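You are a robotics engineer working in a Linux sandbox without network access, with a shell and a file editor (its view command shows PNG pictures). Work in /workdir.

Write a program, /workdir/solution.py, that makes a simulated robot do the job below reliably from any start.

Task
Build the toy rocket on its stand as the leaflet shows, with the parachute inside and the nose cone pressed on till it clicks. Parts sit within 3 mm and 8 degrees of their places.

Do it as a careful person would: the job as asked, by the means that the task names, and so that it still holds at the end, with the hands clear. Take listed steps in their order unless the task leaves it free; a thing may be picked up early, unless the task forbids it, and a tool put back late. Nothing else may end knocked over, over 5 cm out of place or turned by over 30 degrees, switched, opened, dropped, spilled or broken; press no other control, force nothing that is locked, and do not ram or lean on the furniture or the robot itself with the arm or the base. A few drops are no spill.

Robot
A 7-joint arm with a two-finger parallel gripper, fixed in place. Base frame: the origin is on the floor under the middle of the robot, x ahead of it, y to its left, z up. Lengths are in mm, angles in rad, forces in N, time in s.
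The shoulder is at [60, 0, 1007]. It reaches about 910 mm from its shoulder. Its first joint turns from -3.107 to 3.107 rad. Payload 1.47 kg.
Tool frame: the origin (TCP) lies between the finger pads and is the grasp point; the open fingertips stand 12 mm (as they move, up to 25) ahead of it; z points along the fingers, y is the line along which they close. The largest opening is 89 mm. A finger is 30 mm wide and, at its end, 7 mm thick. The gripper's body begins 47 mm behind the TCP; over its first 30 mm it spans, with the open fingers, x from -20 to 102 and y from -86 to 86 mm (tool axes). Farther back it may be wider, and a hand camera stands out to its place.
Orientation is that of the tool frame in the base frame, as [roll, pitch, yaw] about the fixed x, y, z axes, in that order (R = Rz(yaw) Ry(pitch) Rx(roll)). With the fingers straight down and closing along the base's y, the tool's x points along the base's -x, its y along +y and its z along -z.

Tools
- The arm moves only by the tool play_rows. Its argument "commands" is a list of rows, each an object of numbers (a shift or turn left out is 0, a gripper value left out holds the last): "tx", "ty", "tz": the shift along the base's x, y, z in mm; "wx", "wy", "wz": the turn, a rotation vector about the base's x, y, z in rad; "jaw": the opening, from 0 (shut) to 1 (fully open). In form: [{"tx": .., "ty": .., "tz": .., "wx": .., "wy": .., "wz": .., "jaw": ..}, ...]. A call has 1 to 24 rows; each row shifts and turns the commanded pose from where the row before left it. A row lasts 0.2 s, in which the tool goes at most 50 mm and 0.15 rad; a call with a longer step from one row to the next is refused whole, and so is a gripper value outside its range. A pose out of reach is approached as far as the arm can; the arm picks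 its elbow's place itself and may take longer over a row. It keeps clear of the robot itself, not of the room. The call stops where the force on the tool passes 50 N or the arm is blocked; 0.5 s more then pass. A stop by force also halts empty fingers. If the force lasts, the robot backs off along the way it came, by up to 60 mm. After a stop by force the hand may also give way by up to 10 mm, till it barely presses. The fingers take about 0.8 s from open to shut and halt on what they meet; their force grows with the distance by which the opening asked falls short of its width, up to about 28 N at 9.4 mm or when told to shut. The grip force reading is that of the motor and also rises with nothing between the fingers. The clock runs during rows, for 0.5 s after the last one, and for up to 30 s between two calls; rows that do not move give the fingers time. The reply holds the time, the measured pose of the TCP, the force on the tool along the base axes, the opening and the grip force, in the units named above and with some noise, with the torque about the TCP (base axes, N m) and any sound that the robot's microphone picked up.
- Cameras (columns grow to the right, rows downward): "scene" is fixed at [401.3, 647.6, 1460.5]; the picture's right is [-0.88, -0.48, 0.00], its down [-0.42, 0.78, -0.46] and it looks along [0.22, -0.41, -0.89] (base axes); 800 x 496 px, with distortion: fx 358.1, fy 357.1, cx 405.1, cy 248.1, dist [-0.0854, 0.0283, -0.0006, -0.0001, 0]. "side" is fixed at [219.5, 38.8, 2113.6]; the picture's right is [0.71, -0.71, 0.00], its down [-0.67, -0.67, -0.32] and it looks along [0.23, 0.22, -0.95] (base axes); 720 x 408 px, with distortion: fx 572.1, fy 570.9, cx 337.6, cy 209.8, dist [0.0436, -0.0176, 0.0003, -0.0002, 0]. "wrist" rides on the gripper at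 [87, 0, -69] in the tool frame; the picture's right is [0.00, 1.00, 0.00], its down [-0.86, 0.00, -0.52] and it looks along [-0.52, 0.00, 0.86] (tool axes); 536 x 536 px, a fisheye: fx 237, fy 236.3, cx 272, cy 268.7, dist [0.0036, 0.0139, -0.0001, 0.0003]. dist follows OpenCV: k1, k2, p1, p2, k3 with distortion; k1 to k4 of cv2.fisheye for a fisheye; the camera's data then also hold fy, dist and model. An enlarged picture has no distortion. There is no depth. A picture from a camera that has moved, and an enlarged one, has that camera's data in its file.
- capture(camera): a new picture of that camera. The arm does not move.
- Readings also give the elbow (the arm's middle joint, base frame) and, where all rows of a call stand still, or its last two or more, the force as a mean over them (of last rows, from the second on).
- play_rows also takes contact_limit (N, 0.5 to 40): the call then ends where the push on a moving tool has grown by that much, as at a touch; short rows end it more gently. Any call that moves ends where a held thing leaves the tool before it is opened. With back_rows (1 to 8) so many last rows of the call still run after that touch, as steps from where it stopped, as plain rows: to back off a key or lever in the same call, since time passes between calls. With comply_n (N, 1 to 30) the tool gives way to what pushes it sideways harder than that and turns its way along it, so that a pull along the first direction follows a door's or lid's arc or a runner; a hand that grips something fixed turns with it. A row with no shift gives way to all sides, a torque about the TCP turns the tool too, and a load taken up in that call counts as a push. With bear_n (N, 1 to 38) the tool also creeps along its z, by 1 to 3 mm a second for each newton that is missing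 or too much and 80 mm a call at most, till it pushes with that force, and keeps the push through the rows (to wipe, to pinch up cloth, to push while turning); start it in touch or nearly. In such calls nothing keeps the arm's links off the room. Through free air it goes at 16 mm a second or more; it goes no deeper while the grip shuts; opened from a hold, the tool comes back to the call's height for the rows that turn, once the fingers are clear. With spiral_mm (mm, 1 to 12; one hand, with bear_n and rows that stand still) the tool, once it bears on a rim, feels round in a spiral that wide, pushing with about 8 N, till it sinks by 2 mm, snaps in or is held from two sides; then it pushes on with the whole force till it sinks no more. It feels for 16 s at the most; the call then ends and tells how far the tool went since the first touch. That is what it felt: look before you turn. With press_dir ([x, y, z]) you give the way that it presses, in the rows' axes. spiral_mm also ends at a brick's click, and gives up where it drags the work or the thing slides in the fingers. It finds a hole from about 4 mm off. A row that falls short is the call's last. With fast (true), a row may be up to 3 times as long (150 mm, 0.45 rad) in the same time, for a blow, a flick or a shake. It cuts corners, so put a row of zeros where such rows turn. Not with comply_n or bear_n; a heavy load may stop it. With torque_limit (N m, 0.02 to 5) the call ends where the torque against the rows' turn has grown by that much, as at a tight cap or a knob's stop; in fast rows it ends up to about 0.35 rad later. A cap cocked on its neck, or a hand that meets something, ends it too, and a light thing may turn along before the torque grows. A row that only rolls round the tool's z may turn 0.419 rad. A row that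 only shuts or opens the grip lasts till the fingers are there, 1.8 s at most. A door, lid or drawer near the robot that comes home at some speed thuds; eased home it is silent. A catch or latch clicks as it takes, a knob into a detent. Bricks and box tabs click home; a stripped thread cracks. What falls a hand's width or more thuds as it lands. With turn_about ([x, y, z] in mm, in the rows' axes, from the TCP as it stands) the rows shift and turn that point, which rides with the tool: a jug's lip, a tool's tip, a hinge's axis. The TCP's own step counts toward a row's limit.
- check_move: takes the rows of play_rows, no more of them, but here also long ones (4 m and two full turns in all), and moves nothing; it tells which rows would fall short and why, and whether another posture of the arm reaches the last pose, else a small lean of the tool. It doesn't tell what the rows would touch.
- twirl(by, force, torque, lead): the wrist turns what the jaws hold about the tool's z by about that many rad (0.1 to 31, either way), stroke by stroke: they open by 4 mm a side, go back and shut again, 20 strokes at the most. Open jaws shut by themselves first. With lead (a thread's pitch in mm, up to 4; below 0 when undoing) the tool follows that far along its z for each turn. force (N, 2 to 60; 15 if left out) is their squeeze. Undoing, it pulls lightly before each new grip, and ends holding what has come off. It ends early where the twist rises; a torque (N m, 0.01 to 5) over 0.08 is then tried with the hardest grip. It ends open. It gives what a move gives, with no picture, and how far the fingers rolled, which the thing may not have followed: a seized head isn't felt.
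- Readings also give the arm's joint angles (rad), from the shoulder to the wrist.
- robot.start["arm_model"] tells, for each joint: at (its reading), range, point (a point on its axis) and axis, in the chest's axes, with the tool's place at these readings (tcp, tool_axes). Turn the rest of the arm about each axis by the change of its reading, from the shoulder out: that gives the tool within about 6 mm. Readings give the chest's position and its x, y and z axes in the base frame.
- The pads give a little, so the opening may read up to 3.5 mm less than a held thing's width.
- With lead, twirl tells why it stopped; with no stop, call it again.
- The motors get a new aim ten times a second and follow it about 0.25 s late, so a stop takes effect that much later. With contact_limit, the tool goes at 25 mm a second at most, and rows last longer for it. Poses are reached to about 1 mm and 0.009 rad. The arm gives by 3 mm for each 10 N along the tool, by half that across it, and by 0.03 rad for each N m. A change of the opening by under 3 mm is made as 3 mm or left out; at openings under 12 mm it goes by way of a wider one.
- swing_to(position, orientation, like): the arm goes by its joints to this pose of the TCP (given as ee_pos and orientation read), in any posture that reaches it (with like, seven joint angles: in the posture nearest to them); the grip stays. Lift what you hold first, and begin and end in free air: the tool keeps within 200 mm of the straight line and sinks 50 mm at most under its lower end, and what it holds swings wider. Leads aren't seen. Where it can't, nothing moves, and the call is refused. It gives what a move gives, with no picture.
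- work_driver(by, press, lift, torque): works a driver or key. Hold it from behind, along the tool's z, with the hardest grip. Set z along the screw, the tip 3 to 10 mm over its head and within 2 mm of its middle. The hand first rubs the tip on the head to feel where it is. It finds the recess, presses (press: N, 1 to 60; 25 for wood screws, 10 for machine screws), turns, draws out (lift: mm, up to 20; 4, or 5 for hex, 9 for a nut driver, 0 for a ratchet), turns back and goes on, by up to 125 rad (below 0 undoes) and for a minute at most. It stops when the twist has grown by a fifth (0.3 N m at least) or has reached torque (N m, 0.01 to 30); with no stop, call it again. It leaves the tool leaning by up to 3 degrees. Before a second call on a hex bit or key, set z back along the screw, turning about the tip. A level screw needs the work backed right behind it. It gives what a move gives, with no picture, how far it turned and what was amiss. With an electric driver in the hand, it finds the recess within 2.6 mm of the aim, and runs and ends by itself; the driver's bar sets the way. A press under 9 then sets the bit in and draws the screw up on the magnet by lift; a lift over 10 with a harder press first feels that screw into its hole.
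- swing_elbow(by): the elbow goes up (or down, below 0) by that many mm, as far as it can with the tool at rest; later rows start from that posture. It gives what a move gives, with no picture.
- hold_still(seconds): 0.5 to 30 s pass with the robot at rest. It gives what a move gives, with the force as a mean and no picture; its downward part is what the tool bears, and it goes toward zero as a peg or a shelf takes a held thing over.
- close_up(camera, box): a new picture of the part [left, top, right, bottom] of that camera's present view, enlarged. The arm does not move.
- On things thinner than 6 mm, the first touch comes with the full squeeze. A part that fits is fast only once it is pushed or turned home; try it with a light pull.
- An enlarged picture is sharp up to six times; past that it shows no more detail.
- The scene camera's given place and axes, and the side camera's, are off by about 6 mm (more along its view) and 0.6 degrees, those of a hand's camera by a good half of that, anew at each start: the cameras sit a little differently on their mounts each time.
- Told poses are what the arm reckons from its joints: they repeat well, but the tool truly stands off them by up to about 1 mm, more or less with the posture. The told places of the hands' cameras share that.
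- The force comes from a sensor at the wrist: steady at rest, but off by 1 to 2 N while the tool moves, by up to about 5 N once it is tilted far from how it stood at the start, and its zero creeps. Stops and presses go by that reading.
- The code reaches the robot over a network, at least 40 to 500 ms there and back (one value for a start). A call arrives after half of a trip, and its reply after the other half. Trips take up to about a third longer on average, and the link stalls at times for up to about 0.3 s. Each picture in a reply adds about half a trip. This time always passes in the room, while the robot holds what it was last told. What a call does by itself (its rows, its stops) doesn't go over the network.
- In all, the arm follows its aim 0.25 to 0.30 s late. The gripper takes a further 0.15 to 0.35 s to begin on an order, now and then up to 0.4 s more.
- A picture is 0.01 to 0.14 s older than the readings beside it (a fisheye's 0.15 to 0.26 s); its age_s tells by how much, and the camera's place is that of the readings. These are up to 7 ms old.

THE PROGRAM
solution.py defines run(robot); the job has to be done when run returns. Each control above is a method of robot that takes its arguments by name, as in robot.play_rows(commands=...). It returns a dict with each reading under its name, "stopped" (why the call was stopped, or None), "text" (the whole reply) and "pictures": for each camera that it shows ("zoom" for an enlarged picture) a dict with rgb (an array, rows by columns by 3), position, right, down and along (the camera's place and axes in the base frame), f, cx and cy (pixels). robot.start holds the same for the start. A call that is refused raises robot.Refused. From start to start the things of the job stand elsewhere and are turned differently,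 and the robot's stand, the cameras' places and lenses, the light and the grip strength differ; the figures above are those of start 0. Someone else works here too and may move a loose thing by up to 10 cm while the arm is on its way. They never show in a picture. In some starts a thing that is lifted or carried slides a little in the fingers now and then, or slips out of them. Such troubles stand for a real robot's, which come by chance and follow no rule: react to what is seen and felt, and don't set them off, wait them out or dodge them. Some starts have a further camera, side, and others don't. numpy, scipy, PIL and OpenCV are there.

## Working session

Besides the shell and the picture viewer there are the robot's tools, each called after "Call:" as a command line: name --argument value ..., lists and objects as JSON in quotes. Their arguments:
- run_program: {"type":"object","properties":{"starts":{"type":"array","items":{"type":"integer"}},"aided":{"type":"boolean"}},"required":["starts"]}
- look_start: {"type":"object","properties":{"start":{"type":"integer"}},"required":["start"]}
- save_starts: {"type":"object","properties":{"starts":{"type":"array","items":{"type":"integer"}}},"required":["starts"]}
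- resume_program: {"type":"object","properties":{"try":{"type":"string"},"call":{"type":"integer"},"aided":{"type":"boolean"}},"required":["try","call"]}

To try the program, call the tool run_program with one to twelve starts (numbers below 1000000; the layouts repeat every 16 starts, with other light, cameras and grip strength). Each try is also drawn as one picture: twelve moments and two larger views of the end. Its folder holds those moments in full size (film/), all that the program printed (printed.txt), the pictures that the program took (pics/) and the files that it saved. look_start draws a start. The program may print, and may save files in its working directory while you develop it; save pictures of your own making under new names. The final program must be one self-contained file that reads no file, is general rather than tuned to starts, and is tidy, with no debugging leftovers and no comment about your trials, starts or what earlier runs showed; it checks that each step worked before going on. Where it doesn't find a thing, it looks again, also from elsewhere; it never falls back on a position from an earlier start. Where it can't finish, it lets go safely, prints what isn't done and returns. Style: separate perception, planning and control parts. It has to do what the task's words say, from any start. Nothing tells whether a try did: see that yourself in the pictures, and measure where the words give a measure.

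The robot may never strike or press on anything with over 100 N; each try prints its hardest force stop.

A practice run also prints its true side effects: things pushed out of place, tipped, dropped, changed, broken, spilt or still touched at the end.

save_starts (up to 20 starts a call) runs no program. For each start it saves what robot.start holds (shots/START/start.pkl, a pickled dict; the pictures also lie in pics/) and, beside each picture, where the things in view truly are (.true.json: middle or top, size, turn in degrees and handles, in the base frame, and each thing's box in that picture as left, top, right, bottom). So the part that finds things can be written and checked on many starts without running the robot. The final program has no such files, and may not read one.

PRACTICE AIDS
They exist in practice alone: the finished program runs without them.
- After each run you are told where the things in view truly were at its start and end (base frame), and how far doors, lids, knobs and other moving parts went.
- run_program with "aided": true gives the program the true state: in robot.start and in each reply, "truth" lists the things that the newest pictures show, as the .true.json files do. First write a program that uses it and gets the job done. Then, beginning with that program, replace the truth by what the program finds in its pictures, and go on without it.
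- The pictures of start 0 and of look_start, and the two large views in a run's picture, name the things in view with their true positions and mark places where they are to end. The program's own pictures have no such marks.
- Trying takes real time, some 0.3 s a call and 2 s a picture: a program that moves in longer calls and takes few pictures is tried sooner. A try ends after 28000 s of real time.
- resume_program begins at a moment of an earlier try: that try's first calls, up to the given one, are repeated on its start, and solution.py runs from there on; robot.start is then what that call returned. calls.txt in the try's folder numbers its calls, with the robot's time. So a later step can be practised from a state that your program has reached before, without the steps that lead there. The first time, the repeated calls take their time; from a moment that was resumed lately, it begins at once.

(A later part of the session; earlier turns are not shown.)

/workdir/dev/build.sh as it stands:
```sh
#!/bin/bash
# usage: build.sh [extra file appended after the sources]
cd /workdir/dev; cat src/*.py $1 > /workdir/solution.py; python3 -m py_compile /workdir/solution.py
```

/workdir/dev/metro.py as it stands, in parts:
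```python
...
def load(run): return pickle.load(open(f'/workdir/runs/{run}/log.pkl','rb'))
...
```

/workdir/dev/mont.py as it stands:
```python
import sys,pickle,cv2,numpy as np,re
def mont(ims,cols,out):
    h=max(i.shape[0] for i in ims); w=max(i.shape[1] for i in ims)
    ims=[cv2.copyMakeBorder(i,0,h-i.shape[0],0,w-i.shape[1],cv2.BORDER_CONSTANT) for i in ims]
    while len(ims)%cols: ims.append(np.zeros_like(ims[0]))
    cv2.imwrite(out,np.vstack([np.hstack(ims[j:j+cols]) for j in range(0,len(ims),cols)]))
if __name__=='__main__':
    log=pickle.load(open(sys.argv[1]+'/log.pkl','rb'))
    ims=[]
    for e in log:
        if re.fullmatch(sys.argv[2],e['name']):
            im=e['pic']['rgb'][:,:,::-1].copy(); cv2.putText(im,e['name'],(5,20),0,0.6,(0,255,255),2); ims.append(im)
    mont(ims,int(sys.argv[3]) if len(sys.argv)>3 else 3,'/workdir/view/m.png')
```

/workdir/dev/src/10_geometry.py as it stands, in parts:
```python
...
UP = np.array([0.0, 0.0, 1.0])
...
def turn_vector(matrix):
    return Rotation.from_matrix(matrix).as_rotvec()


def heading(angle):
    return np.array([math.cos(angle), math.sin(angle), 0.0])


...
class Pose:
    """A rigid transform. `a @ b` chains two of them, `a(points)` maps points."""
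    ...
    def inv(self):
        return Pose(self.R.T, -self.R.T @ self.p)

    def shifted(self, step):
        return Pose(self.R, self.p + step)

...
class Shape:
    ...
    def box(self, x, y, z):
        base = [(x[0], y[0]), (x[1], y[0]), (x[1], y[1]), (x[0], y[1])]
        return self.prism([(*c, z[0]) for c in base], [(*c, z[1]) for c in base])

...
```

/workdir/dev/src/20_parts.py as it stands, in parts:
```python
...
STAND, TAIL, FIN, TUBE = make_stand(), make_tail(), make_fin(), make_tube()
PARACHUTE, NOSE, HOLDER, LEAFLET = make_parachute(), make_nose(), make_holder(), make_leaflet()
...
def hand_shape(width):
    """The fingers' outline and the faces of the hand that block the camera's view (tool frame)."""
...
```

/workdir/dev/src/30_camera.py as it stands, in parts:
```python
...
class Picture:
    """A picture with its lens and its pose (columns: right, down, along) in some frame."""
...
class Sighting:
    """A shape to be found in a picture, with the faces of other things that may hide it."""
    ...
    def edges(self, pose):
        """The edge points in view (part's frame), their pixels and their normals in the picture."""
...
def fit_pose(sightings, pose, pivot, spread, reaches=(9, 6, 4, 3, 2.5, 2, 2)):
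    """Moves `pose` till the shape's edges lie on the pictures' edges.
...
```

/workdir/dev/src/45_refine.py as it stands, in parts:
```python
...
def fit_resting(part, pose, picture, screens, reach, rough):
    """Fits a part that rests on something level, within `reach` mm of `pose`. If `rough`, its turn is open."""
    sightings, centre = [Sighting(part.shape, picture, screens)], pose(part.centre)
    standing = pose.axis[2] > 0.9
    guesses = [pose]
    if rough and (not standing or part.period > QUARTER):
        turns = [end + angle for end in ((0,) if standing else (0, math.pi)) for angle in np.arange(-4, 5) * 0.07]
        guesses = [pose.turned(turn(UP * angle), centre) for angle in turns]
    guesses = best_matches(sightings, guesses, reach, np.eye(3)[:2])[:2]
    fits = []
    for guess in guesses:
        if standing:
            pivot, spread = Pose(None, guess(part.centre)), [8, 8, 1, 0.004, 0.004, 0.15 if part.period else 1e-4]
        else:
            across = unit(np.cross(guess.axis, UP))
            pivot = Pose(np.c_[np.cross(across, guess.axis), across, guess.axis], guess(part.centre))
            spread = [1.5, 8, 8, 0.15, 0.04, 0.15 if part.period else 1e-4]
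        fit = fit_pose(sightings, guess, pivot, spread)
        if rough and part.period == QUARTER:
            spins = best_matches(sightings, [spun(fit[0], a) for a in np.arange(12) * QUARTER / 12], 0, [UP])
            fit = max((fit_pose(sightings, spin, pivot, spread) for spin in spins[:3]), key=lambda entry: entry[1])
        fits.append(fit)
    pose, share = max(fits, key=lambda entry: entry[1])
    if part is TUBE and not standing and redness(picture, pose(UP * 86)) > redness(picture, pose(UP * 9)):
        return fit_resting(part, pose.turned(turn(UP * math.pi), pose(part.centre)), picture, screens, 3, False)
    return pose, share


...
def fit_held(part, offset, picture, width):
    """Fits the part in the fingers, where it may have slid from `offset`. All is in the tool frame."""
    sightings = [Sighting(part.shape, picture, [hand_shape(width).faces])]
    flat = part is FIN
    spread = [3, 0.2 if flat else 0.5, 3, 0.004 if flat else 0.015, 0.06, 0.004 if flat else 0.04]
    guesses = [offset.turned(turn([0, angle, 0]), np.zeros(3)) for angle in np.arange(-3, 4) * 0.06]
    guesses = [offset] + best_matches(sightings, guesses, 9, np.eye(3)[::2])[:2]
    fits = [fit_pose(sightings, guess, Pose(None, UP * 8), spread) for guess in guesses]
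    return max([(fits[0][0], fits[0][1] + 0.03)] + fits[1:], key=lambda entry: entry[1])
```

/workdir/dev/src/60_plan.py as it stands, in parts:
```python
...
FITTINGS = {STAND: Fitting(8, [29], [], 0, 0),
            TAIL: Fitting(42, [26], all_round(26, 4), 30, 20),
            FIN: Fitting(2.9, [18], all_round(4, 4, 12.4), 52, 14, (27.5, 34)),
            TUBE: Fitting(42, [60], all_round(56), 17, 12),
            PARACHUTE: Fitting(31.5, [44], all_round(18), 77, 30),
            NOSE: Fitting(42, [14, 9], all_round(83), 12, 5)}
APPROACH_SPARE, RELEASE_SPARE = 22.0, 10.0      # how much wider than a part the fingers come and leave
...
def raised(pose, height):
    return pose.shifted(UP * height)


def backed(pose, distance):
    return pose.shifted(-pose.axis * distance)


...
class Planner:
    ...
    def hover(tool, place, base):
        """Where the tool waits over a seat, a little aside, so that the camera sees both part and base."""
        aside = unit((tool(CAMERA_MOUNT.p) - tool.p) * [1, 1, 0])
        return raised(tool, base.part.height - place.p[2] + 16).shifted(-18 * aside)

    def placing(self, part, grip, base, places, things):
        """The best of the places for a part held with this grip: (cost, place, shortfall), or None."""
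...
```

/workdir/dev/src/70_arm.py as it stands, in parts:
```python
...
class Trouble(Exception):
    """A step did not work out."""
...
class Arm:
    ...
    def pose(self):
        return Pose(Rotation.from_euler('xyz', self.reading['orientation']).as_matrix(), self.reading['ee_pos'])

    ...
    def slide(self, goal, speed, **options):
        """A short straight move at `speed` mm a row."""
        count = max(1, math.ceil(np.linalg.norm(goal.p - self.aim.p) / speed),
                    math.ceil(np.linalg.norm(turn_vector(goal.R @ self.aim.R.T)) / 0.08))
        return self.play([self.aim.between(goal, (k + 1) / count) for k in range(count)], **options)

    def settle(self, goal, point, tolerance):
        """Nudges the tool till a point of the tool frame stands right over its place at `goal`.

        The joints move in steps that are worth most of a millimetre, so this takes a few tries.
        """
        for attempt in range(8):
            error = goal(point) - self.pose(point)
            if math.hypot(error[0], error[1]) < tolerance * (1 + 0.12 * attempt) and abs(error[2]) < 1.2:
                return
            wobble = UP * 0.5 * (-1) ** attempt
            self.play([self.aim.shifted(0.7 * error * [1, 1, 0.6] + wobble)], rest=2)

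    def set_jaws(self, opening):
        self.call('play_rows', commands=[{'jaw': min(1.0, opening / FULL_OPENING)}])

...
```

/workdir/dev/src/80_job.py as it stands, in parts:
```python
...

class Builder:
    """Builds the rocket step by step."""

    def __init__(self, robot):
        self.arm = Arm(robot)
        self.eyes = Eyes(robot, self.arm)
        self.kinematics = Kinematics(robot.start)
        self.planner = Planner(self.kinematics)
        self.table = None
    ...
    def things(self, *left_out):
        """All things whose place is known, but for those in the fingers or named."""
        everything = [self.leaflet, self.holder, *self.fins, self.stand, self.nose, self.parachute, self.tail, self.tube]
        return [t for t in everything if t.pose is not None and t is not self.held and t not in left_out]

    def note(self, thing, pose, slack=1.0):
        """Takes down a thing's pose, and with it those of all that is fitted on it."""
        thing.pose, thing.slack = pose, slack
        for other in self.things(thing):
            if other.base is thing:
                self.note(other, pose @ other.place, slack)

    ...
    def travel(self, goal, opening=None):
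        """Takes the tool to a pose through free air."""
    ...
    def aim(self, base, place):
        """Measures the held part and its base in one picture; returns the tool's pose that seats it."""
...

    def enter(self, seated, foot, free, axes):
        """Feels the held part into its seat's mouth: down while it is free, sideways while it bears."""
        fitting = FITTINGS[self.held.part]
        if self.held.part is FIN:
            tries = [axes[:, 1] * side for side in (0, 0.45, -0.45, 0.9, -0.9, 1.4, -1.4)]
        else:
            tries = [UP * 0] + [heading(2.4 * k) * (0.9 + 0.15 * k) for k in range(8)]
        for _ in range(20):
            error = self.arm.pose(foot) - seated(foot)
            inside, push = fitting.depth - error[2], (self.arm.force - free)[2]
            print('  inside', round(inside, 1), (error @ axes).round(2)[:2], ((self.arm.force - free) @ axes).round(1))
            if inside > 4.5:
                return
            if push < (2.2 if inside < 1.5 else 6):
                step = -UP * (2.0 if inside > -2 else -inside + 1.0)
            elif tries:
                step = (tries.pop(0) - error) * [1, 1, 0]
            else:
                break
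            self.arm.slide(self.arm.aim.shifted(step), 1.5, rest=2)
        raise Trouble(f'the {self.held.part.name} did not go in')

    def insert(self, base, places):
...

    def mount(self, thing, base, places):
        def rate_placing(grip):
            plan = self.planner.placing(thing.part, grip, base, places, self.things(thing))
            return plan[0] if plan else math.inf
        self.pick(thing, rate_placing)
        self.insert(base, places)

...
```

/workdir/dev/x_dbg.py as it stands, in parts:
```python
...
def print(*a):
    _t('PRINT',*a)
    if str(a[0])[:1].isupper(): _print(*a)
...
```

View /workdir/view/m.png

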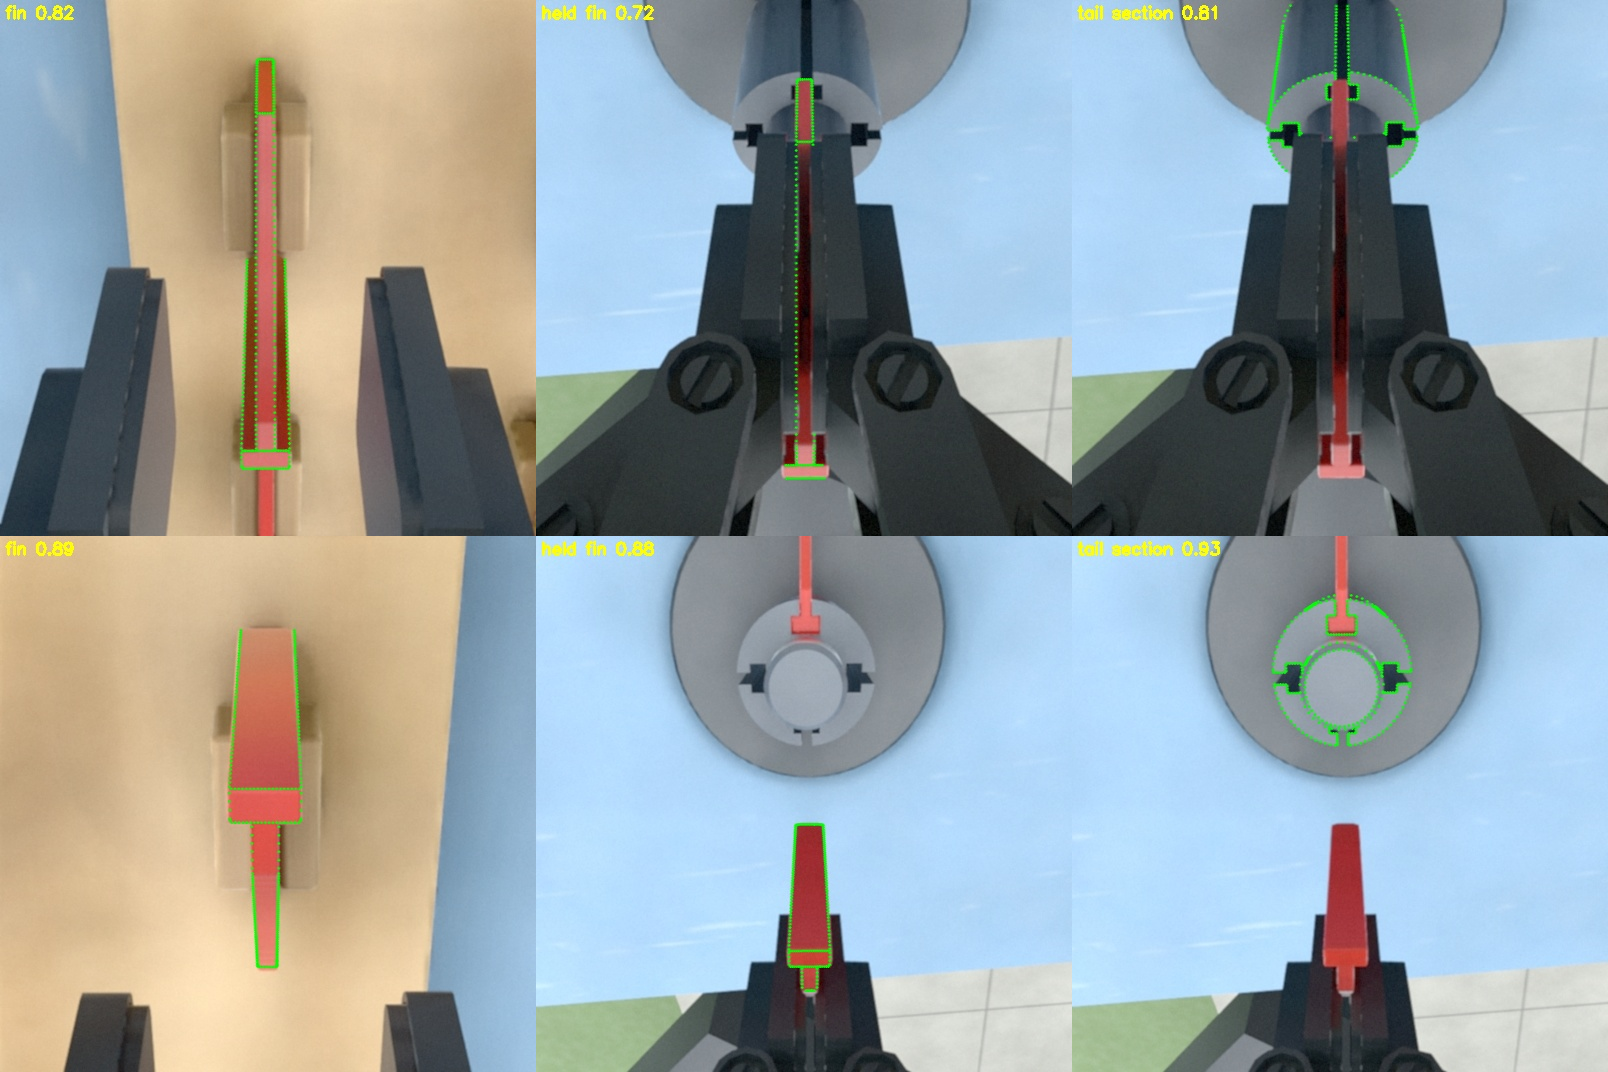

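```bash
cd /workdir/dev; cat > t_fin.py <<'E'
import sys,pickle,glob
sys.path.insert(0,'/workdir')
import numpy as np
src=''.join(open(f).read() for f in sorted(glob.glob('/workdir/dev/src/*.py')))
exec(src)
for f in sys.argv[1:]:
    d=pickle.load(open(f,'rb'))
    if d['part']!='fin': continue
    pic=Picture(d['data'],Pose(*d['cam'])); pose=Pose(*d['pose'])
    if d['kind']=='held':
        s=[Sighting(FIN.shape,pic,[hand_shape(d['width']).faces])]
        for spread in ([3,.2,3,.004,.06,.004],[.5,.2,3,.004,.03,.004],[.5,.2,.5,.004,.01,.004]):
            p,sh=fit_pose(s,pose,Pose(None,UP*8),spread)
            print(f[-20:],'held',spread[0],spread[2],'foot moved',(pose.inv()@p).p.round(2),turn_vector((pose.inv()@p).R).round(3),round(sh,2))
    else:
        s=[Sighting(FIN.shape,pic,d['screens'])]
        for z in (1,.3,.1):
            p,sh=fit_pose(s,Pose(d['out'][0],np.r_[d['out'][1][:2],752]),Pose(None,pose(FIN.centre)),[8,8,z,.004,.004,.15])
            print(f[-20:],'rest',z,(Pose(*d['out']).inv()@p).p.round(2),p.p.round(2),round(sh,2))
E
python3 t_fin.py ../runs/014_start1/o0{07,08,10,11}.pkl
```

```text
/014_start1/o007.pkl rest 1 [-0.03 -0.04 -0.02] [626.01 141.78 752.61] 0.82
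/014_start1/o007.pkl rest 0.3 [-0.86 -0.06 -0.65] [625.45 142.39 751.98] 0.78
/014_start1/o007.pkl rest 0.1 [-0.83 -0.06 -0.63] [625.46 142.37 752.  ] 0.78
/014_start1/o008.pkl held 3 3 foot moved [ 1.11 -0.11  1.01] [-0.001  0.007 -0.   ] 0.69
/014_start1/o008.pkl held 0.5 3 foot moved [-0.07 -0.1   0.31] [-0.001  0.002 -0.   ] 0.67
/014_start1/o008.pkl held 0.5 0.5 foot moved [-0.15 -0.07  0.26] [-0.001  0.002 -0.   ] 0.66
/014_start1/o010.pkl rest 1 [-0.08  0.02  0.15] [571.08 204.39 751.92] 0.89
/014_start1/o010.pkl rest 0.3 [-0.11  0.02  0.22] [571.06 204.42 751.99] 0.89
/014_start1/o010.pkl rest 0.1 [-0.12  0.02  0.23] [571.05 204.42 752.  ] 0.89
/014_start1/o011.pkl held 3 3 foot moved [ 1.32 -0.03 -1.42] [0.    0.021 0.   ] 0.85
/014_start1/o011.pkl held 0.5 3 foot moved [0.06 0.14 0.94] [-0.001 -0.003 -0.001] 0.66
/014_start1/o011.pkl held 0.5 0.5 foot moved [0.33 0.11 0.25] [-0.001  0.    -0.001] 0.74
```

```bash
cd /workdir/dev; python3 - <<'E'
import re
p='src/80_job.py'; s=open(p).read()
a=s.index('    def enter(self'); b=s.index('    def mount(self')
s=s[:a]+'''    def touch_spigot(self, seated, foot):
        """Corrects the seated pose for a fin by touching the tail's spigot with its bar."""
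        outward = (seated @ self.offset).R[:, 0]
        self.arm.slide(raised(seated, FITTINGS[FIN].depth + 4).shifted(2.5 * outward), 6, rest=2)
        free = self.arm.force
        for _ in range(9):
            self.arm.slide(self.arm.aim.shifted(-0.8 * outward), 1, rest=2)
            print('  touch', ((self.arm.pose(foot) - seated(foot)) @ outward).round(2), ((self.arm.force - free) @ outward).round(1))
            if (self.arm.force - free) @ outward > 0.7:
                return seated.shifted(((self.arm.pose(foot) - seated(foot)) @ outward + 0.9) * outward)
        raise Trouble('the fin did not meet the spigot')

    def enter(self, seated, foot, free):
        """Feels the held part into its seat's mouth: down while it is free, sideways while it bears."""
        fitting, axes = FITTINGS[self.held.part], (seated @ self.offset).R
        if self.held.part is FIN:
            tries, guided = [axes[:, 1] * side for side in (0, 0.45, -0.45, 0.9, -0.9, 1.4, -1.4)], axes[:, :1]
        else:
            tries, guided = [UP * 0] + [heading(2.4 * k) * (0.9 + 0.15 * k) for k in range(8)], axes[:, :2]
        for _ in range(26):
            error, force = self.arm.pose(foot) - seated(foot), self.arm.force - free
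            inside, sideways = fitting.depth - error[2], guided @ guided.T @ force
            print('  inside', round(inside, 1), (error @ axes).round(2)[:2], (force @ axes).round(1))
            if inside > 4.5:
                return
            if force[2] < 2.2:
                step = -UP * (1.5 if inside > -2 else -inside + 0.5) + GIVE * sideways
            elif np.linalg.norm(sideways) > 0.45 * force[2]:
                step = GIVE * 1.5 * sideways
            elif self.held.part is not FIN and inside > 1.2:
                return
            elif tries:
                step = tries.pop(0) - error
                step = step - guided @ guided.T @ step if self.held.part is FIN else step
                step[2] = 0
            else:
                break
            self.arm.slide(self.arm.aim.shifted(step), 1.5, rest=2)
        raise Trouble(f'the {self.held.part.name} did not go in')

    def press(self, point, floor, free, most):
        """Pushes a point of the tool frame down to a seat at about the height `floor`, giving way sideways.

        Returns how far above that height it has ended.
        """
        last = math.inf
        for _ in range(30):
            left, force = self.arm.pose(point)[2] - floor, self.arm.force - free
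            print('  press', round(left, 2), force.round(1))
            if force[2] > most or left < -2.5 or (left < 2 and force[2] > 5 and last - left < 0.4):
                break
            last = left
            self.arm.slide(self.arm.aim.shifted(GIVE * force * [1, 1, 0] - UP * 2), 1.5, rest=2)
        return left

    def insert(self, base, places):
        thing, fitting = self.held, FITTINGS[self.held.part]
        plan = self.planner.placing(thing.part, self.offset.inv(), base, places, self.things())
        if plan is None:
            raise Trouble(f'there is no way to fit the {thing.part.name}')
        _, place, short = plan
        self.travel(self.planner.hover(base.pose @ place @ self.offset.inv(), place, base))
        seated, foot = self.aim(base, place), self.offset.p
        self.arm.slide(raised(seated, self.arm.aim.p[2] - seated.p[2]), 8, rest=0)
        if thing.part is FIN:
            seated = self.touch_spigot(seated, foot)
        self.arm.slide(raised(seated, fitting.depth + 3), 6, rest=2)
        self.arm.settle(raised(seated, fitting.depth + 3), foot, 0.35)
        free = self.arm.force
        self.enter(seated, foot, free)
        left = self.arm.pose(foot)[2] - seated(foot)[2]
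        if left > short + 2 and (self.arm.force - free)[2] < 2.2:
            self.arm.slide(raised(self.arm.aim, short + 0.5 - left), 3, contact_limit=8, rest=2)
        if not short:
            self.press(foot, seated(foot)[2], free, 14)
        print(thing.part.name, 'left', round(self.arm.pose.p[2] - seated.p[2], 2), 'planned', short)
        self.arm.slide(raised(self.arm.aim, max(0, (self.arm.force - free)[2] - 1) * 0.45), 2, rest=0)
        self.arm.set_jaws(fitting.thickness + RELEASE_SPARE)
        self.held = None
        thing.base, thing.place = base, place
        self.note(base, base.pose)
        self.arm.slide(backed(self.arm.aim, 45), 12)

'''+s[b:]
s=s.replace('''class Builder:''','''GIVE = 0.15         # mm by which the arm yields to a newton across the tool


class Builder:''')
open(p,'w').write(s)
p='src/45_refine.py'; s=open(p).read()
s=s.replace("[8, 8, 1, 0.004, 0.004, 0.15 if","[8, 8, 0.3 if part is FIN else 1, 0.004, 0.004, 0.15 if")
s=s.replace("spread = [3, 0.2 if flat else 0.5, 3, 0.004 if flat else 0.015, 0.06, 0.004 if flat else 0.04]","spread = [0.6, 0.2, 2, 0.004, 0.03, 0.004] if part is FIN else [3, 0.5, 3, 0.015, 0.06, 0.04]")
s=s.replace("    flat = part is FIN\n","")
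open(p,'w').write(s)
p='src/70_arm.py'; s=open(p).read()
s=s.replace("for attempt in range(8):","for attempt in range(4):").replace("(1 + 0.12 * attempt)","(1 + 0.25 * attempt)")
open(p,'w').write(s)
E
bash build.sh x_dbg.py
```

```text
(no output)
```

Call:
run_program --starts '[1]'

```text
start 1: the program ran to its end; ended at 103 s after 71 calls; force stops 0; side effects: rocket fin3 is still touched; picture: runs/015_start1/film.png
truly, at the start (base frame, mm): rocket stand middle [426.0, 325.0, 768.0], turned -51.0 degrees; tail section middle [332.0, 397.0, 776.0], turned 64.0 degrees; rocket fin middle [538.0, 145.0, 778.0], turned -49.0 degrees; rocket fin middle [587.0, 187.0, 778.0], turned -49.0 degrees; rocket fin middle [594.0, 82.0, 778.0], turned -49.0 degrees; rocket fin middle [642.0, 124.0, 778.0], turned -49.0 degrees; body tube middle [342.0, 571.0, 787.0], turned 151.0 degrees; rolled parachute middle [226.0, 427.0, 771.0], turned 74.0 degrees; nose cone middle [245.0, 522.0, 759.0], turned -64.0 degrees; fin holder middle [589.0, 136.0, 752.0], turned -49.0 degrees
truly, at the end (base frame, mm): rocket stand middle [426.0, 325.0, 768.0], turned -51.0 degrees; tail section middle [426.0, 325.0, 803.0], turned 39.0 degrees; rocket fin middle [538.0, 145.0, 778.0], turned -49.0 degrees; rocket fin middle [587.0, 187.0, 778.0], turned -49.0 degrees; rocket fin middle [594.0, 82.0, 778.0], turned -49.0 degrees; rocket fin middle [453.0, 348.0, 848.0], turned 41.0 degrees; body tube middle [342.0, 571.0, 787.0], turned 151.0 degrees; rolled parachute middle [226.0, 427.0, 771.0], turned 74.0 degrees; nose cone middle [245.0, 522.0, 759.0], turned -64.0 degrees; leaflet middle [626.0, 458.0, 873.0], turned -59.0 degrees; fin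 holder middle [589.0, 136.0, 752.0], turned -49.0 degrees
Not done: the fin did not go in
```

```bash
cd /workdir; cat > dev/tr.sh <<'E'
#!/bin/bash
# usage: tr.sh run [start] [from-pattern]  : prints and fits only
d=$(ls -d /workdir/runs/$1_start${2:-*} | head -1)
sed -n "/${3:-.}/,\$p" $d/trace.txt | grep -v '^#.*| $' | grep -v '^>> \(travel\|look_at\|aim\|enter\|press\|touch\)' | grep -v 'fit  fin' | sed 's/^PRINT *//; s/ q \[[^]]*\]//' | cut -c1-${W:-200}
E
chmod +x dev/tr.sh; dev/tr.sh 015 1 "mount tail"
```

```text
>> mount tail section stand
>> pick tail section
>> inspect tail section
  fit o002 tail section share 0.94 at [331.5, 397.0, 740.8] yaw 63.6 axis [0.003, 0.001, 1.0] moved [1.8, 1.0, 0.8] 0.1s
  fit o003 tail section share 0.82 at [331.5, 396.8, 740.9] yaw 63.8 axis [0.003, 0.001, 1.0] moved [-0.0, -0.3, 0.2] 0.1s
>> insert stand
  held o004 tail section share 0.90 slid [0.68, -0.15, 0.37] turn [-0.004, -0.007, 0.008]
  fit o005 stand share 0.88 at [425.6, 324.7, 740.9] yaw 39.9 axis [0.0, -0.001, 1.0] moved [-0.1, -0.3, 0.3] 0.0s
inside -3.2 [ 0.09 -0.21] [0. 0. 0.]
inside 0.0 [ 0.16 -0.27] [-0.   0.1  0. ]
inside 1.2 [ 0.24 -0.34] [-0.1  0.1  0. ]
inside 2.9 [-0.06 -0.23] [-0.1  0.   0.2]
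inside 4.3 [ 0.01 -0.15] [-0.  -0.1  0.2]
inside 6.4 [-0.06 -0.23] [-0.1 -0.1 -0. ]
press 0.08 [ 0.2 -0.   0.1]
press -0.02 [ 0.  -0.2  2.5]
press -0.02 [-1.  -1.1  7. ]
tail section left -0.02 planned 0.0
>> inspect_holder
  fit o006 fin holder share 1.00 at [588.7, 135.5, 740.3] yaw 131.2 axis [0.0, -0.0, 1.0] moved [-1.3, 0.5, 0.3] 0.1s
>> mount fin tail section
>> pick fin
  fit o007 fin share 0.70 at [625.3, 142.4, 752.3] yaw -48.7 axis [0.001, 0.0, 1.0] moved [-0.5, 0.5, -0.0] 0.1s
>> insert tail section
  held o008 fin share 0.78 slid [0.17, 0.09, 0.0] turn [-0.0, -0.009, -0.0]
  fit o009 tail section share 0.81 at [425.4, 324.3, 766.5] yaw 40.5 axis [0.001, -0.001, 1.0] moved [-0.2, -0.4, -0.3] 0.0s
touch 2.59 -0.0
touch 0.98 0.0
touch 0.21 -0.1
touch 0.21 0.0
touch -0.95 0.1
touch -1.73 0.1
touch -2.38 0.4
touch -2.72 2.4
inside -2.5 [-0.22  0.41] [0. 0. 0.]
inside -0.2 [0.19 0.52] [0.4 0.2 1.8]
inside -0.1 [0.28 0.42] [1.  0.9 4. ]
inside -0.2 [0.2  0.42] [1.  0.8 3.9]
inside -0.2 [0.13 0.34] [0.9 0.8 4. ]
inside -0.2 [0.13 0.34] [0.9 0.7 4. ]
inside -0.2 [0.21 0.28] [0.9 0.7 4. ]
inside -0.2 [0.14 0.2 ] [0.9 1.  3.9]
inside -0.2 [0.08 0.13] [0.9 0.9 3.9]
inside -0.0 [ 0.05 -0.33] [0.3 1.4 4.2]
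!! enter the fin did not go in
!! insert the fin did not go in
!! mount the fin did not go in
!! build the fin did not go in
Not done: the fin did not go in
```

```bash
cd /workdir/dev; cat > ovz.py <<'E'
import sys,cv2,glob,pickle,numpy as np
from mont import mont
src=''.join(open(f).read() for f in sorted(glob.glob('/workdir/dev/src/*.py'))); exec(src)
PARTS={p.name:p for p in (STAND,TAIL,FIN,TUBE,PARACHUTE,NOSE,HOLDER)}
def load(run,n):
    d=pickle.load(open(glob.glob(f'/workdir/runs/{run}*')[0]+f'/o{int(n):03d}.pkl','rb'))
    d['pic']=Picture(d['data'],Pose(*d['cam'])); d['P']=PARTS[d['part']]
    d['scr']=d['screens'] if 'screens' in d else [hand_shape(d['width']).faces]
    return d
def draw(d,pose,box=None,k=3):
    im=(255*(d['pic'].rgb[:,:,::-1]/255.)**0.6).astype(np.uint8)
    _,px,_=Sighting(d['P'].shape,d['pic'],d['scr']).edges(pose)
    if box is None:
        c=(px.min(0)+px.max(0))/2; h=(px.max(0)-px.min(0)).max()/2+10; box=np.clip(np.r_[c-h,c+h],0,535).astype(int)
    im=im[box[1]:box[3],box[0]:box[2]]; k=760/max(im.shape[:2])
    im=cv2.resize(im,None,fx=k,fy=k,interpolation=cv2.INTER_CUBIC)
    for u in (px-box[:2]+0.5)*k-0.5: cv2.circle(im,(int(u[0]*8),int(u[1]*8)),8,(0,255,0),-1,cv2.LINE_AA,3)
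    out=np.zeros((760,760,3),np.uint8); out[:im.shape[0],:im.shape[1]]=im[:760,:760]; return out
if __name__=='__main__':
    ims=[]
    for a in sys.argv[1:]:
        run,n=a.split(':'); d=load(run,n); ims.append(draw(d,Pose(*d['out'])))
    mont(ims,min(2,len(ims)),'/workdir/view/m.png')
E
python3 ovz.py 014:9 015:9
```

```text
(no output)
```

View /workdir/view/m.png

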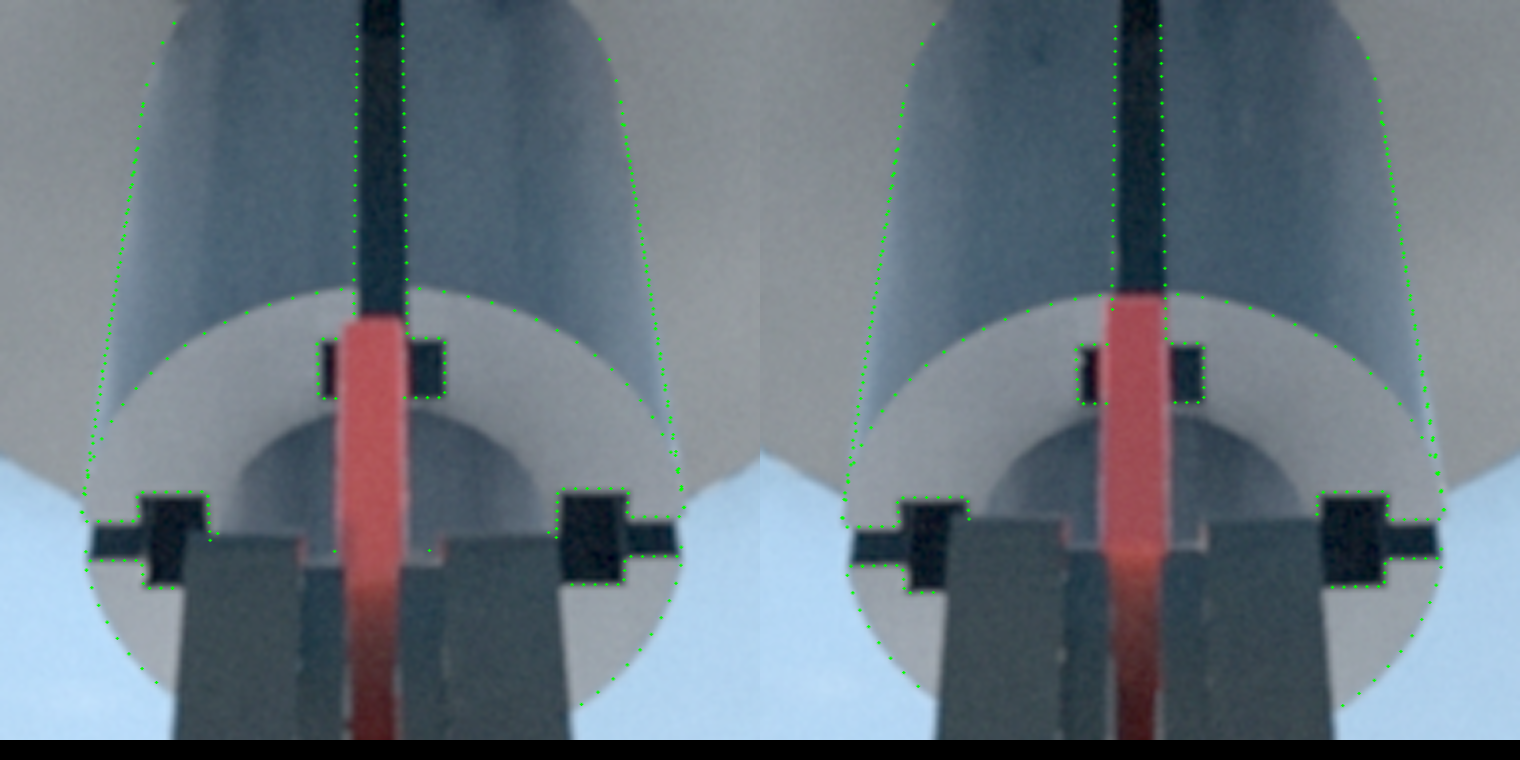

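```bash
cd /workdir/dev; python3 - <<'E'
p='src/80_job.py'; s=open(p).read()
a=s.index('    def touch_spigot(self'); b=s.index('    def press(self')
s=s[:a]+'''    def thread_fin(self, seated, foot, free):
        """Feels the held fin into its slot. The slot's neck has no lead-in, so the fin is drawn across it."""
        axes, way = (seated @ self.offset).R, 0
        for _ in range(30):
            error, force = (self.arm.pose(foot) - seated(foot)) @ axes, (self.arm.force - free) @ axes
            inside = FITTINGS[FIN].depth - error[2]
            print('  inside', round(inside, 1), error.round(2)[:2], force.round(1))
            if inside > 4.5:
                return
            if force[2] < 1.8:
                step = [GIVE * force[0], GIVE * force[1] * (inside > 1.5), min(-1.3, inside)]
            elif abs(force[0]) > 0.45 * force[2]:
                step = [1.5 * GIVE * force[0], 0, 0]
            else:
                if way * error[1] > 1.8 or way * force[1] < -3.5:
                    way = -way
                way = way or -math.copysign(1, error[1])
                step = [GIVE * force[0], 0.55 * way, 0.7 * (force[2] > 4.5)]
            self.arm.slide(self.arm.aim.shifted(axes @ step), 1.5, rest=2)
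        raise Trouble('the fin did not go in')

'''+s[b:]
s=s.replace('''        if thing.part is FIN:
            seated = self.touch_spigot(seated, foot)
''','')
s=s.replace('''        self.enter(seated, foot, free)
''','''        if thing.part is FIN:
            self.thread_fin(seated, foot, free)
        else:
            self.press(foot, seated(foot)[2] + fitting.depth - 3, free, 10)
''')
open(p,'w').write(s)
E
bash build.sh x_dbg.py
```

```text
(no output)
```

Call:
run_program --starts '[1]'

```text
start 1: the program ran to its end; ended at 443 s after 278 calls; force stops 0; side effects: none; picture: runs/016_start1/film.png
truly, at the start (base frame, mm): rocket stand middle [426.0, 325.0, 768.0], turned -51.0 degrees; tail section middle [332.0, 397.0, 776.0], turned 64.0 degrees; rocket fin middle [538.0, 145.0, 778.0], turned -49.0 degrees; rocket fin middle [587.0, 187.0, 778.0], turned -49.0 degrees; rocket fin middle [594.0, 82.0, 778.0], turned -49.0 degrees; rocket fin middle [642.0, 124.0, 778.0], turned -49.0 degrees; body tube middle [342.0, 571.0, 787.0], turned 151.0 degrees; rolled parachute middle [226.0, 427.0, 771.0], turned 74.0 degrees; nose cone middle [245.0, 522.0, 759.0], turned -64.0 degrees; fin holder middle [589.0, 136.0, 752.0], turned -49.0 degrees
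truly, at the end (base frame, mm): rocket stand middle [426.0, 325.0, 768.0], turned -51.0 degrees; tail section middle [426.0, 325.0, 802.0], turned 39.0 degrees; rocket fin middle [449.0, 297.0, 795.0], turned -51.0 degrees; rocket fin middle [398.0, 302.0, 796.0], turned -141.0 degrees; rocket fin middle [403.0, 353.0, 796.0], turned 130.0 degrees; rocket fin middle [454.0, 348.0, 795.0], turned 39.0 degrees; body tube middle [427.0, 326.0, 869.0], turned 130.0 degrees; rolled parachute middle [429.0, 326.0, 871.0], turned 38.0 degrees; nose cone middle [427.0, 326.0, 943.0], turned -141.0 degrees; leaflet middle [626.0, 458.0, 873.0], turned -59.0 degrees; fin holder middle [589.0, 136.0, 752.0], turned -49.0 degrees
```

```bash
cd /workdir; dev/tr.sh 016 1 "mount fin"
```

```text
>> mount fin tail section
>> pick fin
  fit o007 fin share 0.74 at [625.4, 142.6, 752.1] yaw -48.6 axis [0.002, 0.001, 1.0] moved [-0.7, 0.6, -0.0] 0.1s
>> insert tail section
  held o008 fin share 0.82 slid [0.1, 0.12, 0.07] turn [-0.001, -0.004, 0.0]
  fit o009 tail section share 0.83 at [425.5, 324.6, 766.6] yaw 39.4 axis [0.002, -0.001, 1.0] moved [-0.3, -0.2, -0.4] 0.0s
>> thread_fin
inside -3.0 [-0.53  0.01] [0. 0. 0.]
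inside 0.7 [-0.37 -0.13] [-0.   0.1  0. ]
inside 1.6 [-0.36 -0.27] [ 0.   0.1 -0.1]
inside 2.7 [-0.4   0.15] [-0.1 -0.1 -0.1]
inside 3.7 [-0.26  0.17] [-0.  -0.  -0.3]
inside 5.7 [-0.38  0.01] [-0.1 -0.1 -0.2]
press 0.32 [-0.2  0.2  0.7]
press 0.33 [-0.9 -0.6  3.8]
press 0.33 [-0.9 -1.5  7. ]
fin left 0.04 planned 0.0
>> mount fin tail section
>> pick fin
  fit o010 fin share 0.89 at [571.0, 204.9, 752.1] yaw -49.1 axis [-0.001, -0.002, 1.0] moved [0.2, -0.7, -0.0] 0.1s
>> insert tail section
  held o011 fin share 0.88 slid [-5.2, -0.01, 6.73] turn [0.0, 0.054, -0.0]
  fit o012 tail section share 0.94 at [426.0, 324.8, 766.8] yaw 39.6 axis [0.003, 0.0, 1.0] moved [0.5, 0.2, 0.2] 0.0s
>> thread_fin
inside -2.9 [ 0.29 -0.34] [0. 0. 0.]
inside -1.5 [ 0.55 -0.12] [0.2 0.5 0.5]
inside 0.8 [0.59 0.24] [0.4 0.6 0.3]
inside 1.7 [0.94 0.21] [0.2 0.7 0.4]
inside 3.5 [0.76 0.62] [0.1 0.6 0.3]
inside 4.7 [0.94 0.33] [0.3 0.6 0.3]
#89 t136 play_rows 18 [0.0, 0.0, -46.8] {'contact_limit': 8}  -> [394.2, 297.6, 861.6] F [-3.5, -2.6, -0.8] w 2.7 | stopped in row 3: the force on the tool changed by as much as was asked; the command
press 43.4 [ 1.7  0.5 -2.2]
press 42.62 [-0.9 -1.6  0.9]
press 40.88 [-1.3 -1.3  1.3]
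press 38.28 [-0.8 -1.4  0.5]
press 36.7 [-1.3 -0.8  1.1]
press 34.7 [-0.6 -0.9  0.3]
press 32.86 [-1.3 -1.1  1. ]
press 31.22 [-0.3 -1.   0.6]
press 29.26 [-0.9 -0.9  1. ]
press 26.96 [-0.7 -0.5  0.9]
press 25.02 [ 0.1 -0.3  0.4]
press 23.22 [ 0.1 -0.3  0.6]
press 21.42 [-1.4 -0.8  1.3]
press 18.92 [-1.2 -1.2  1.2]
press 17.5 [-0.1 -1.1  2. ]
press 16.2 [-1.5 -1.3  2.6]
press 14.26 [-0.6 -1.5  2.3]
press 11.56 [-0.6 -1.4  2.1]
press 9.7 [-1.4 -1.2  2.1]
press 8.11 [-0.6 -0.9  2.1]
press 6.07 [-0.1  0.1  1.9]
press 4.27 [-0.3  0.2  1.4]
press 2.51 [-2.1  0.   2.2]
press -0.33 [-0.7 -0.6  1.7]
press -1.73 [-0.4 -0.7  1.6]
press -3.53 [0.1 0.7 1.5]
fin left -3.65 planned 0.0
>> mount fin tail section
>> pick fin
  fit o013 fin share 0.76 at [577.1, 100.3, 752.2] yaw -48.8 axis [0.002, 0.001, 1.0] moved [-0.8, 0.3, -0.0] 0.1s
>> insert tail section
  held o014 fin share 0.79 slid [0.27, -0.21, -0.59] turn [-0.0, -0.002, 0.001]
  fit o015 tail section share 0.94 at [425.9, 324.6, 767.5] yaw 39.5 axis [0.002, -0.001, 1.0] moved [-0.2, -0.2, 0.7] 0.0s
>> thread_fin
inside -3.6 [0.1  0.32] [0. 0. 0.]
inside 0.4 [ 0.29 -0.24] [-0.1 -0.   0.1]
inside 1.2 [-0.02  0.02] [-0.2 -0.1  0.1]
inside 2.5 [ 0.13 -0.11] [-0.2 -0.1  0.2]
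inside 4.5 [ 0.14 -0.26] [-0.3  0.   0.2]
inside 5.6 [ 0.12 -0.12] [-0.  -0.   0.2]
press 0.33 [ 0.1 -0.1  0. ]
press -0.73 [-0.1 -0.2  2.3]
press -0.8 [-1.3 -1.   6.6]
fin left -0.75 planned 0.0
>> mount fin tail section
>> pick fin
  fit o016 fin share 0.73 at [522.1, 163.6, 752.2] yaw -48.5 axis [0.001, 0.001, 1.0] moved [-0.3, 0.5, -0.0] 0.1s
>> insert tail section
  held o017 fin share 0.81 slid [1.46, 0.2, -1.39] turn [0.001, 0.003, -0.001]
  fit o018 tail section share 0.97 at [426.6, 324.1, 768.0] yaw 39.5 axis [0.002, 0.0, 1.0] moved [0.8, -0.5, 0.5] 0.0s
>> thread_fin
inside -3.5 [-0.42 -0.28] [0. 0. 0.]
inside 0.1 [-0.23 -0.04] [-0.1 -0.2 -0. ]
inside 1.1 [-0.18  0.17] [-0.1 -0.3  0. ]
inside 3.2 [-0.29 -0.12] [-0.1 -0.1  0.1]
inside 4.1 [-0.38  0.09] [-0.1 -0.1  0.1]
inside 5.2 [-0.37 -0.05] [-0.1 -0.1  0.1]
press 0.19 [ 0.2 -0.5 -0.1]
press -0.94 [-0.4 -0.7  2. ]
press -0.95 [-1.1 -0.4  5.8]
fin left -0.76 planned 0.0
>> mount body tube tail section
>> pick body tube
>> inspect body tube
  fit o019 body tube share 0.93 at [341.8, 570.4, 740.9] yaw -0.0 axis [0.002, 0.002, 1.0] moved [1.0, 2.4, 0.9] 0.1s
  fit o020 body tube share 0.90 at [342.1, 570.5, 740.9] yaw -0.0 axis [0.001, 0.001, 1.0] moved [0.3, 0.2, -0.0] 0.1s
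>> insert tail section
  held o021 body tube share 1.02 slid [-0.75, -0.02, 1.11] turn [-0.004, -0.006, -0.0]
  fit o022 tail section share 0.88 at [426.6, 325.5, 768.0] yaw 39.4 axis [0.002, 0.001, 1.0] moved [-0.1, 1.4, 0.0] 0.0s
press 6.43 [0. 0. 0.]
press 4.23 [ 0.  -0.   0.2]
press 1.73 [ 0.1 -0.   0.2]
press 0.23 [0.2 0.2 0.1]
press -1.97 [-0.1 -0.4  0.6]
press -4.07 [ 0.1 -0.1  0.4]
press 0.93 [-0.  -0.1  0.2]
press -1.57 [-0.3 -0.4  0.4]
press -1.56 [-1.2 -0.9  4.3]
press -1.56 [-2.6 -2.2  8.2]
body tube left -1.56 planned 0.0
>> mount parachute body tube
>> pick parachute
>> inspect parachute
  fit o023 parachute share 0.60 at [225.8, 426.1, 739.9] yaw -0.0 axis [-0.0, 0.0, 1.0] moved [2.8, -4.9, -0.1] 0.1s
  fit o024 parachute share 0.47 at [226.1, 426.4, 740.1] yaw 0.0 axis [0.0, -0.0, 1.0] moved [0.3, 0.3, 0.2] 0.1s
>> inspect parachute
#211 t330 swing_elb 0 [0.0, 0.0, 0.0] {'by': 200}  -> [228.3, 424.8, 834.6] F [-0.5, 0.0, -0.4] w 54.0 | out of reach, approached as far as the arm can: row 1
  fit o025 parachute share 0.59 at [225.7, 426.8, 740.1] yaw 0.0 axis [-0.001, 0.001, 1.0] moved [-0.1, 0.7, 0.2] 0.1s
  fit o026 parachute share 0.46 at [226.2, 426.3, 740.1] yaw 0.0 axis [-0.001, 0.001, 1.0] moved [0.5, -0.5, 0.0] 0.1s
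>> inspect parachute
#218 t341 swing_elb 0 [0.0, 0.0, 0.0] {'by': 200}  -> [228.5, 426.7, 835.2] F [-0.5, 0.0, -0.3] w 54.0 | out of reach, approached as far as the arm can: row 1
  fit o027 parachute share 0.58 at [225.7, 426.7, 740.3] yaw 0.0 axis [-0.001, 0.002, 1.0] moved [0.1, -0.2, 0.2] 0.1s
  fit o028 parachute share 0.51 at [226.4, 426.8, 740.2] yaw 0.0 axis [-0.0, 0.002, 1.0] moved [0.6, 0.2, -0.2] 0.1s
>> insert body tube
#231 t360 swing_elb 0 [0.0, 0.0, 0.0] {'by': 200}  -> [226.8, 426.6, 827.3] F [-0.2, 0.3, -0.5] w 31.5 | out of reach, approached as far as the arm can: row 1
  held o029 parachute share 0.63 slid [-4.04, -0.29, 2.08] turn [-0.005, 0.035, 0.009]
  fit o030 body tube share 0.88 at [426.6, 325.5, 823.7] yaw -20.6 axis [0.002, 0.0, 1.0] moved [-0.0, -0.1, -0.3] 0.0s
press 6.7 [0. 0. 0.]
press 4.7 [-0.  -0.1 -0. ]
press 2.2 [-0.  -0.1 -0.1]
press 0.2 [ 0.1 -0.2 -0. ]
press -1.8 [ 0.  -0.1  0. ]
press -3.6 [-0.1 -0.2  0.1]
parachute left 35.74 planned 35.0
>> mount nose cone body tube
>> pick nose cone
>> inspect nose cone
  fit o031 nose cone share 0.91 at [208.3, 525.1, 765.4] yaw 174.6 axis [0.98, -0.096, -0.174] moved [3.2, -6.9, 0.4] 0.2s
  fit o032 nose cone share 0.84 at [208.2, 525.0, 766.2] yaw 174.6 axis [0.979, -0.093, -0.184] moved [-0.1, -0.0, 0.8] 0.1s
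>> insert body tube
  held o033 nose cone share 0.91 slid [-0.3, -0.08, -0.75] turn [-0.0, -0.004, -0.01]
  fit o034 body tube share 0.90 at [426.1, 324.9, 823.9] yaw -20.6 axis [0.002, 0.0, 1.0] moved [-0.5, -0.6, 0.1] 0.0s
press 6.11 [0. 0. 0.]
press 4.61 [-0.1 -0.1  0.1]
press 2.41 [-0.1  0.1  0. ]
press 0.11 [-0.2  0.2  0. ]
press -1.79 [-0.2  0.   0.1]
press -3.29 [-0.1  0.   0.2]
press 0.01 [-0.2  0.  -0. ]
press -0.67 [-0.6 -0.2  2.9]
press -0.85 [-1.6 -1.1  8. ]
nose cone left -0.96 planned 0.0
```

```bash
cd /workdir/dev; python3 - <<'E'
from ovz import *
ims=[]
for run,n in (('016',11),('016',17)):
    d=load(run,n); ims+=[draw(d,Pose(*d['pose'])),draw(d,Pose(*d['out']))]
mont(ims,2,'/workdir/view/m.png')
E
```

```text
(no output)
```

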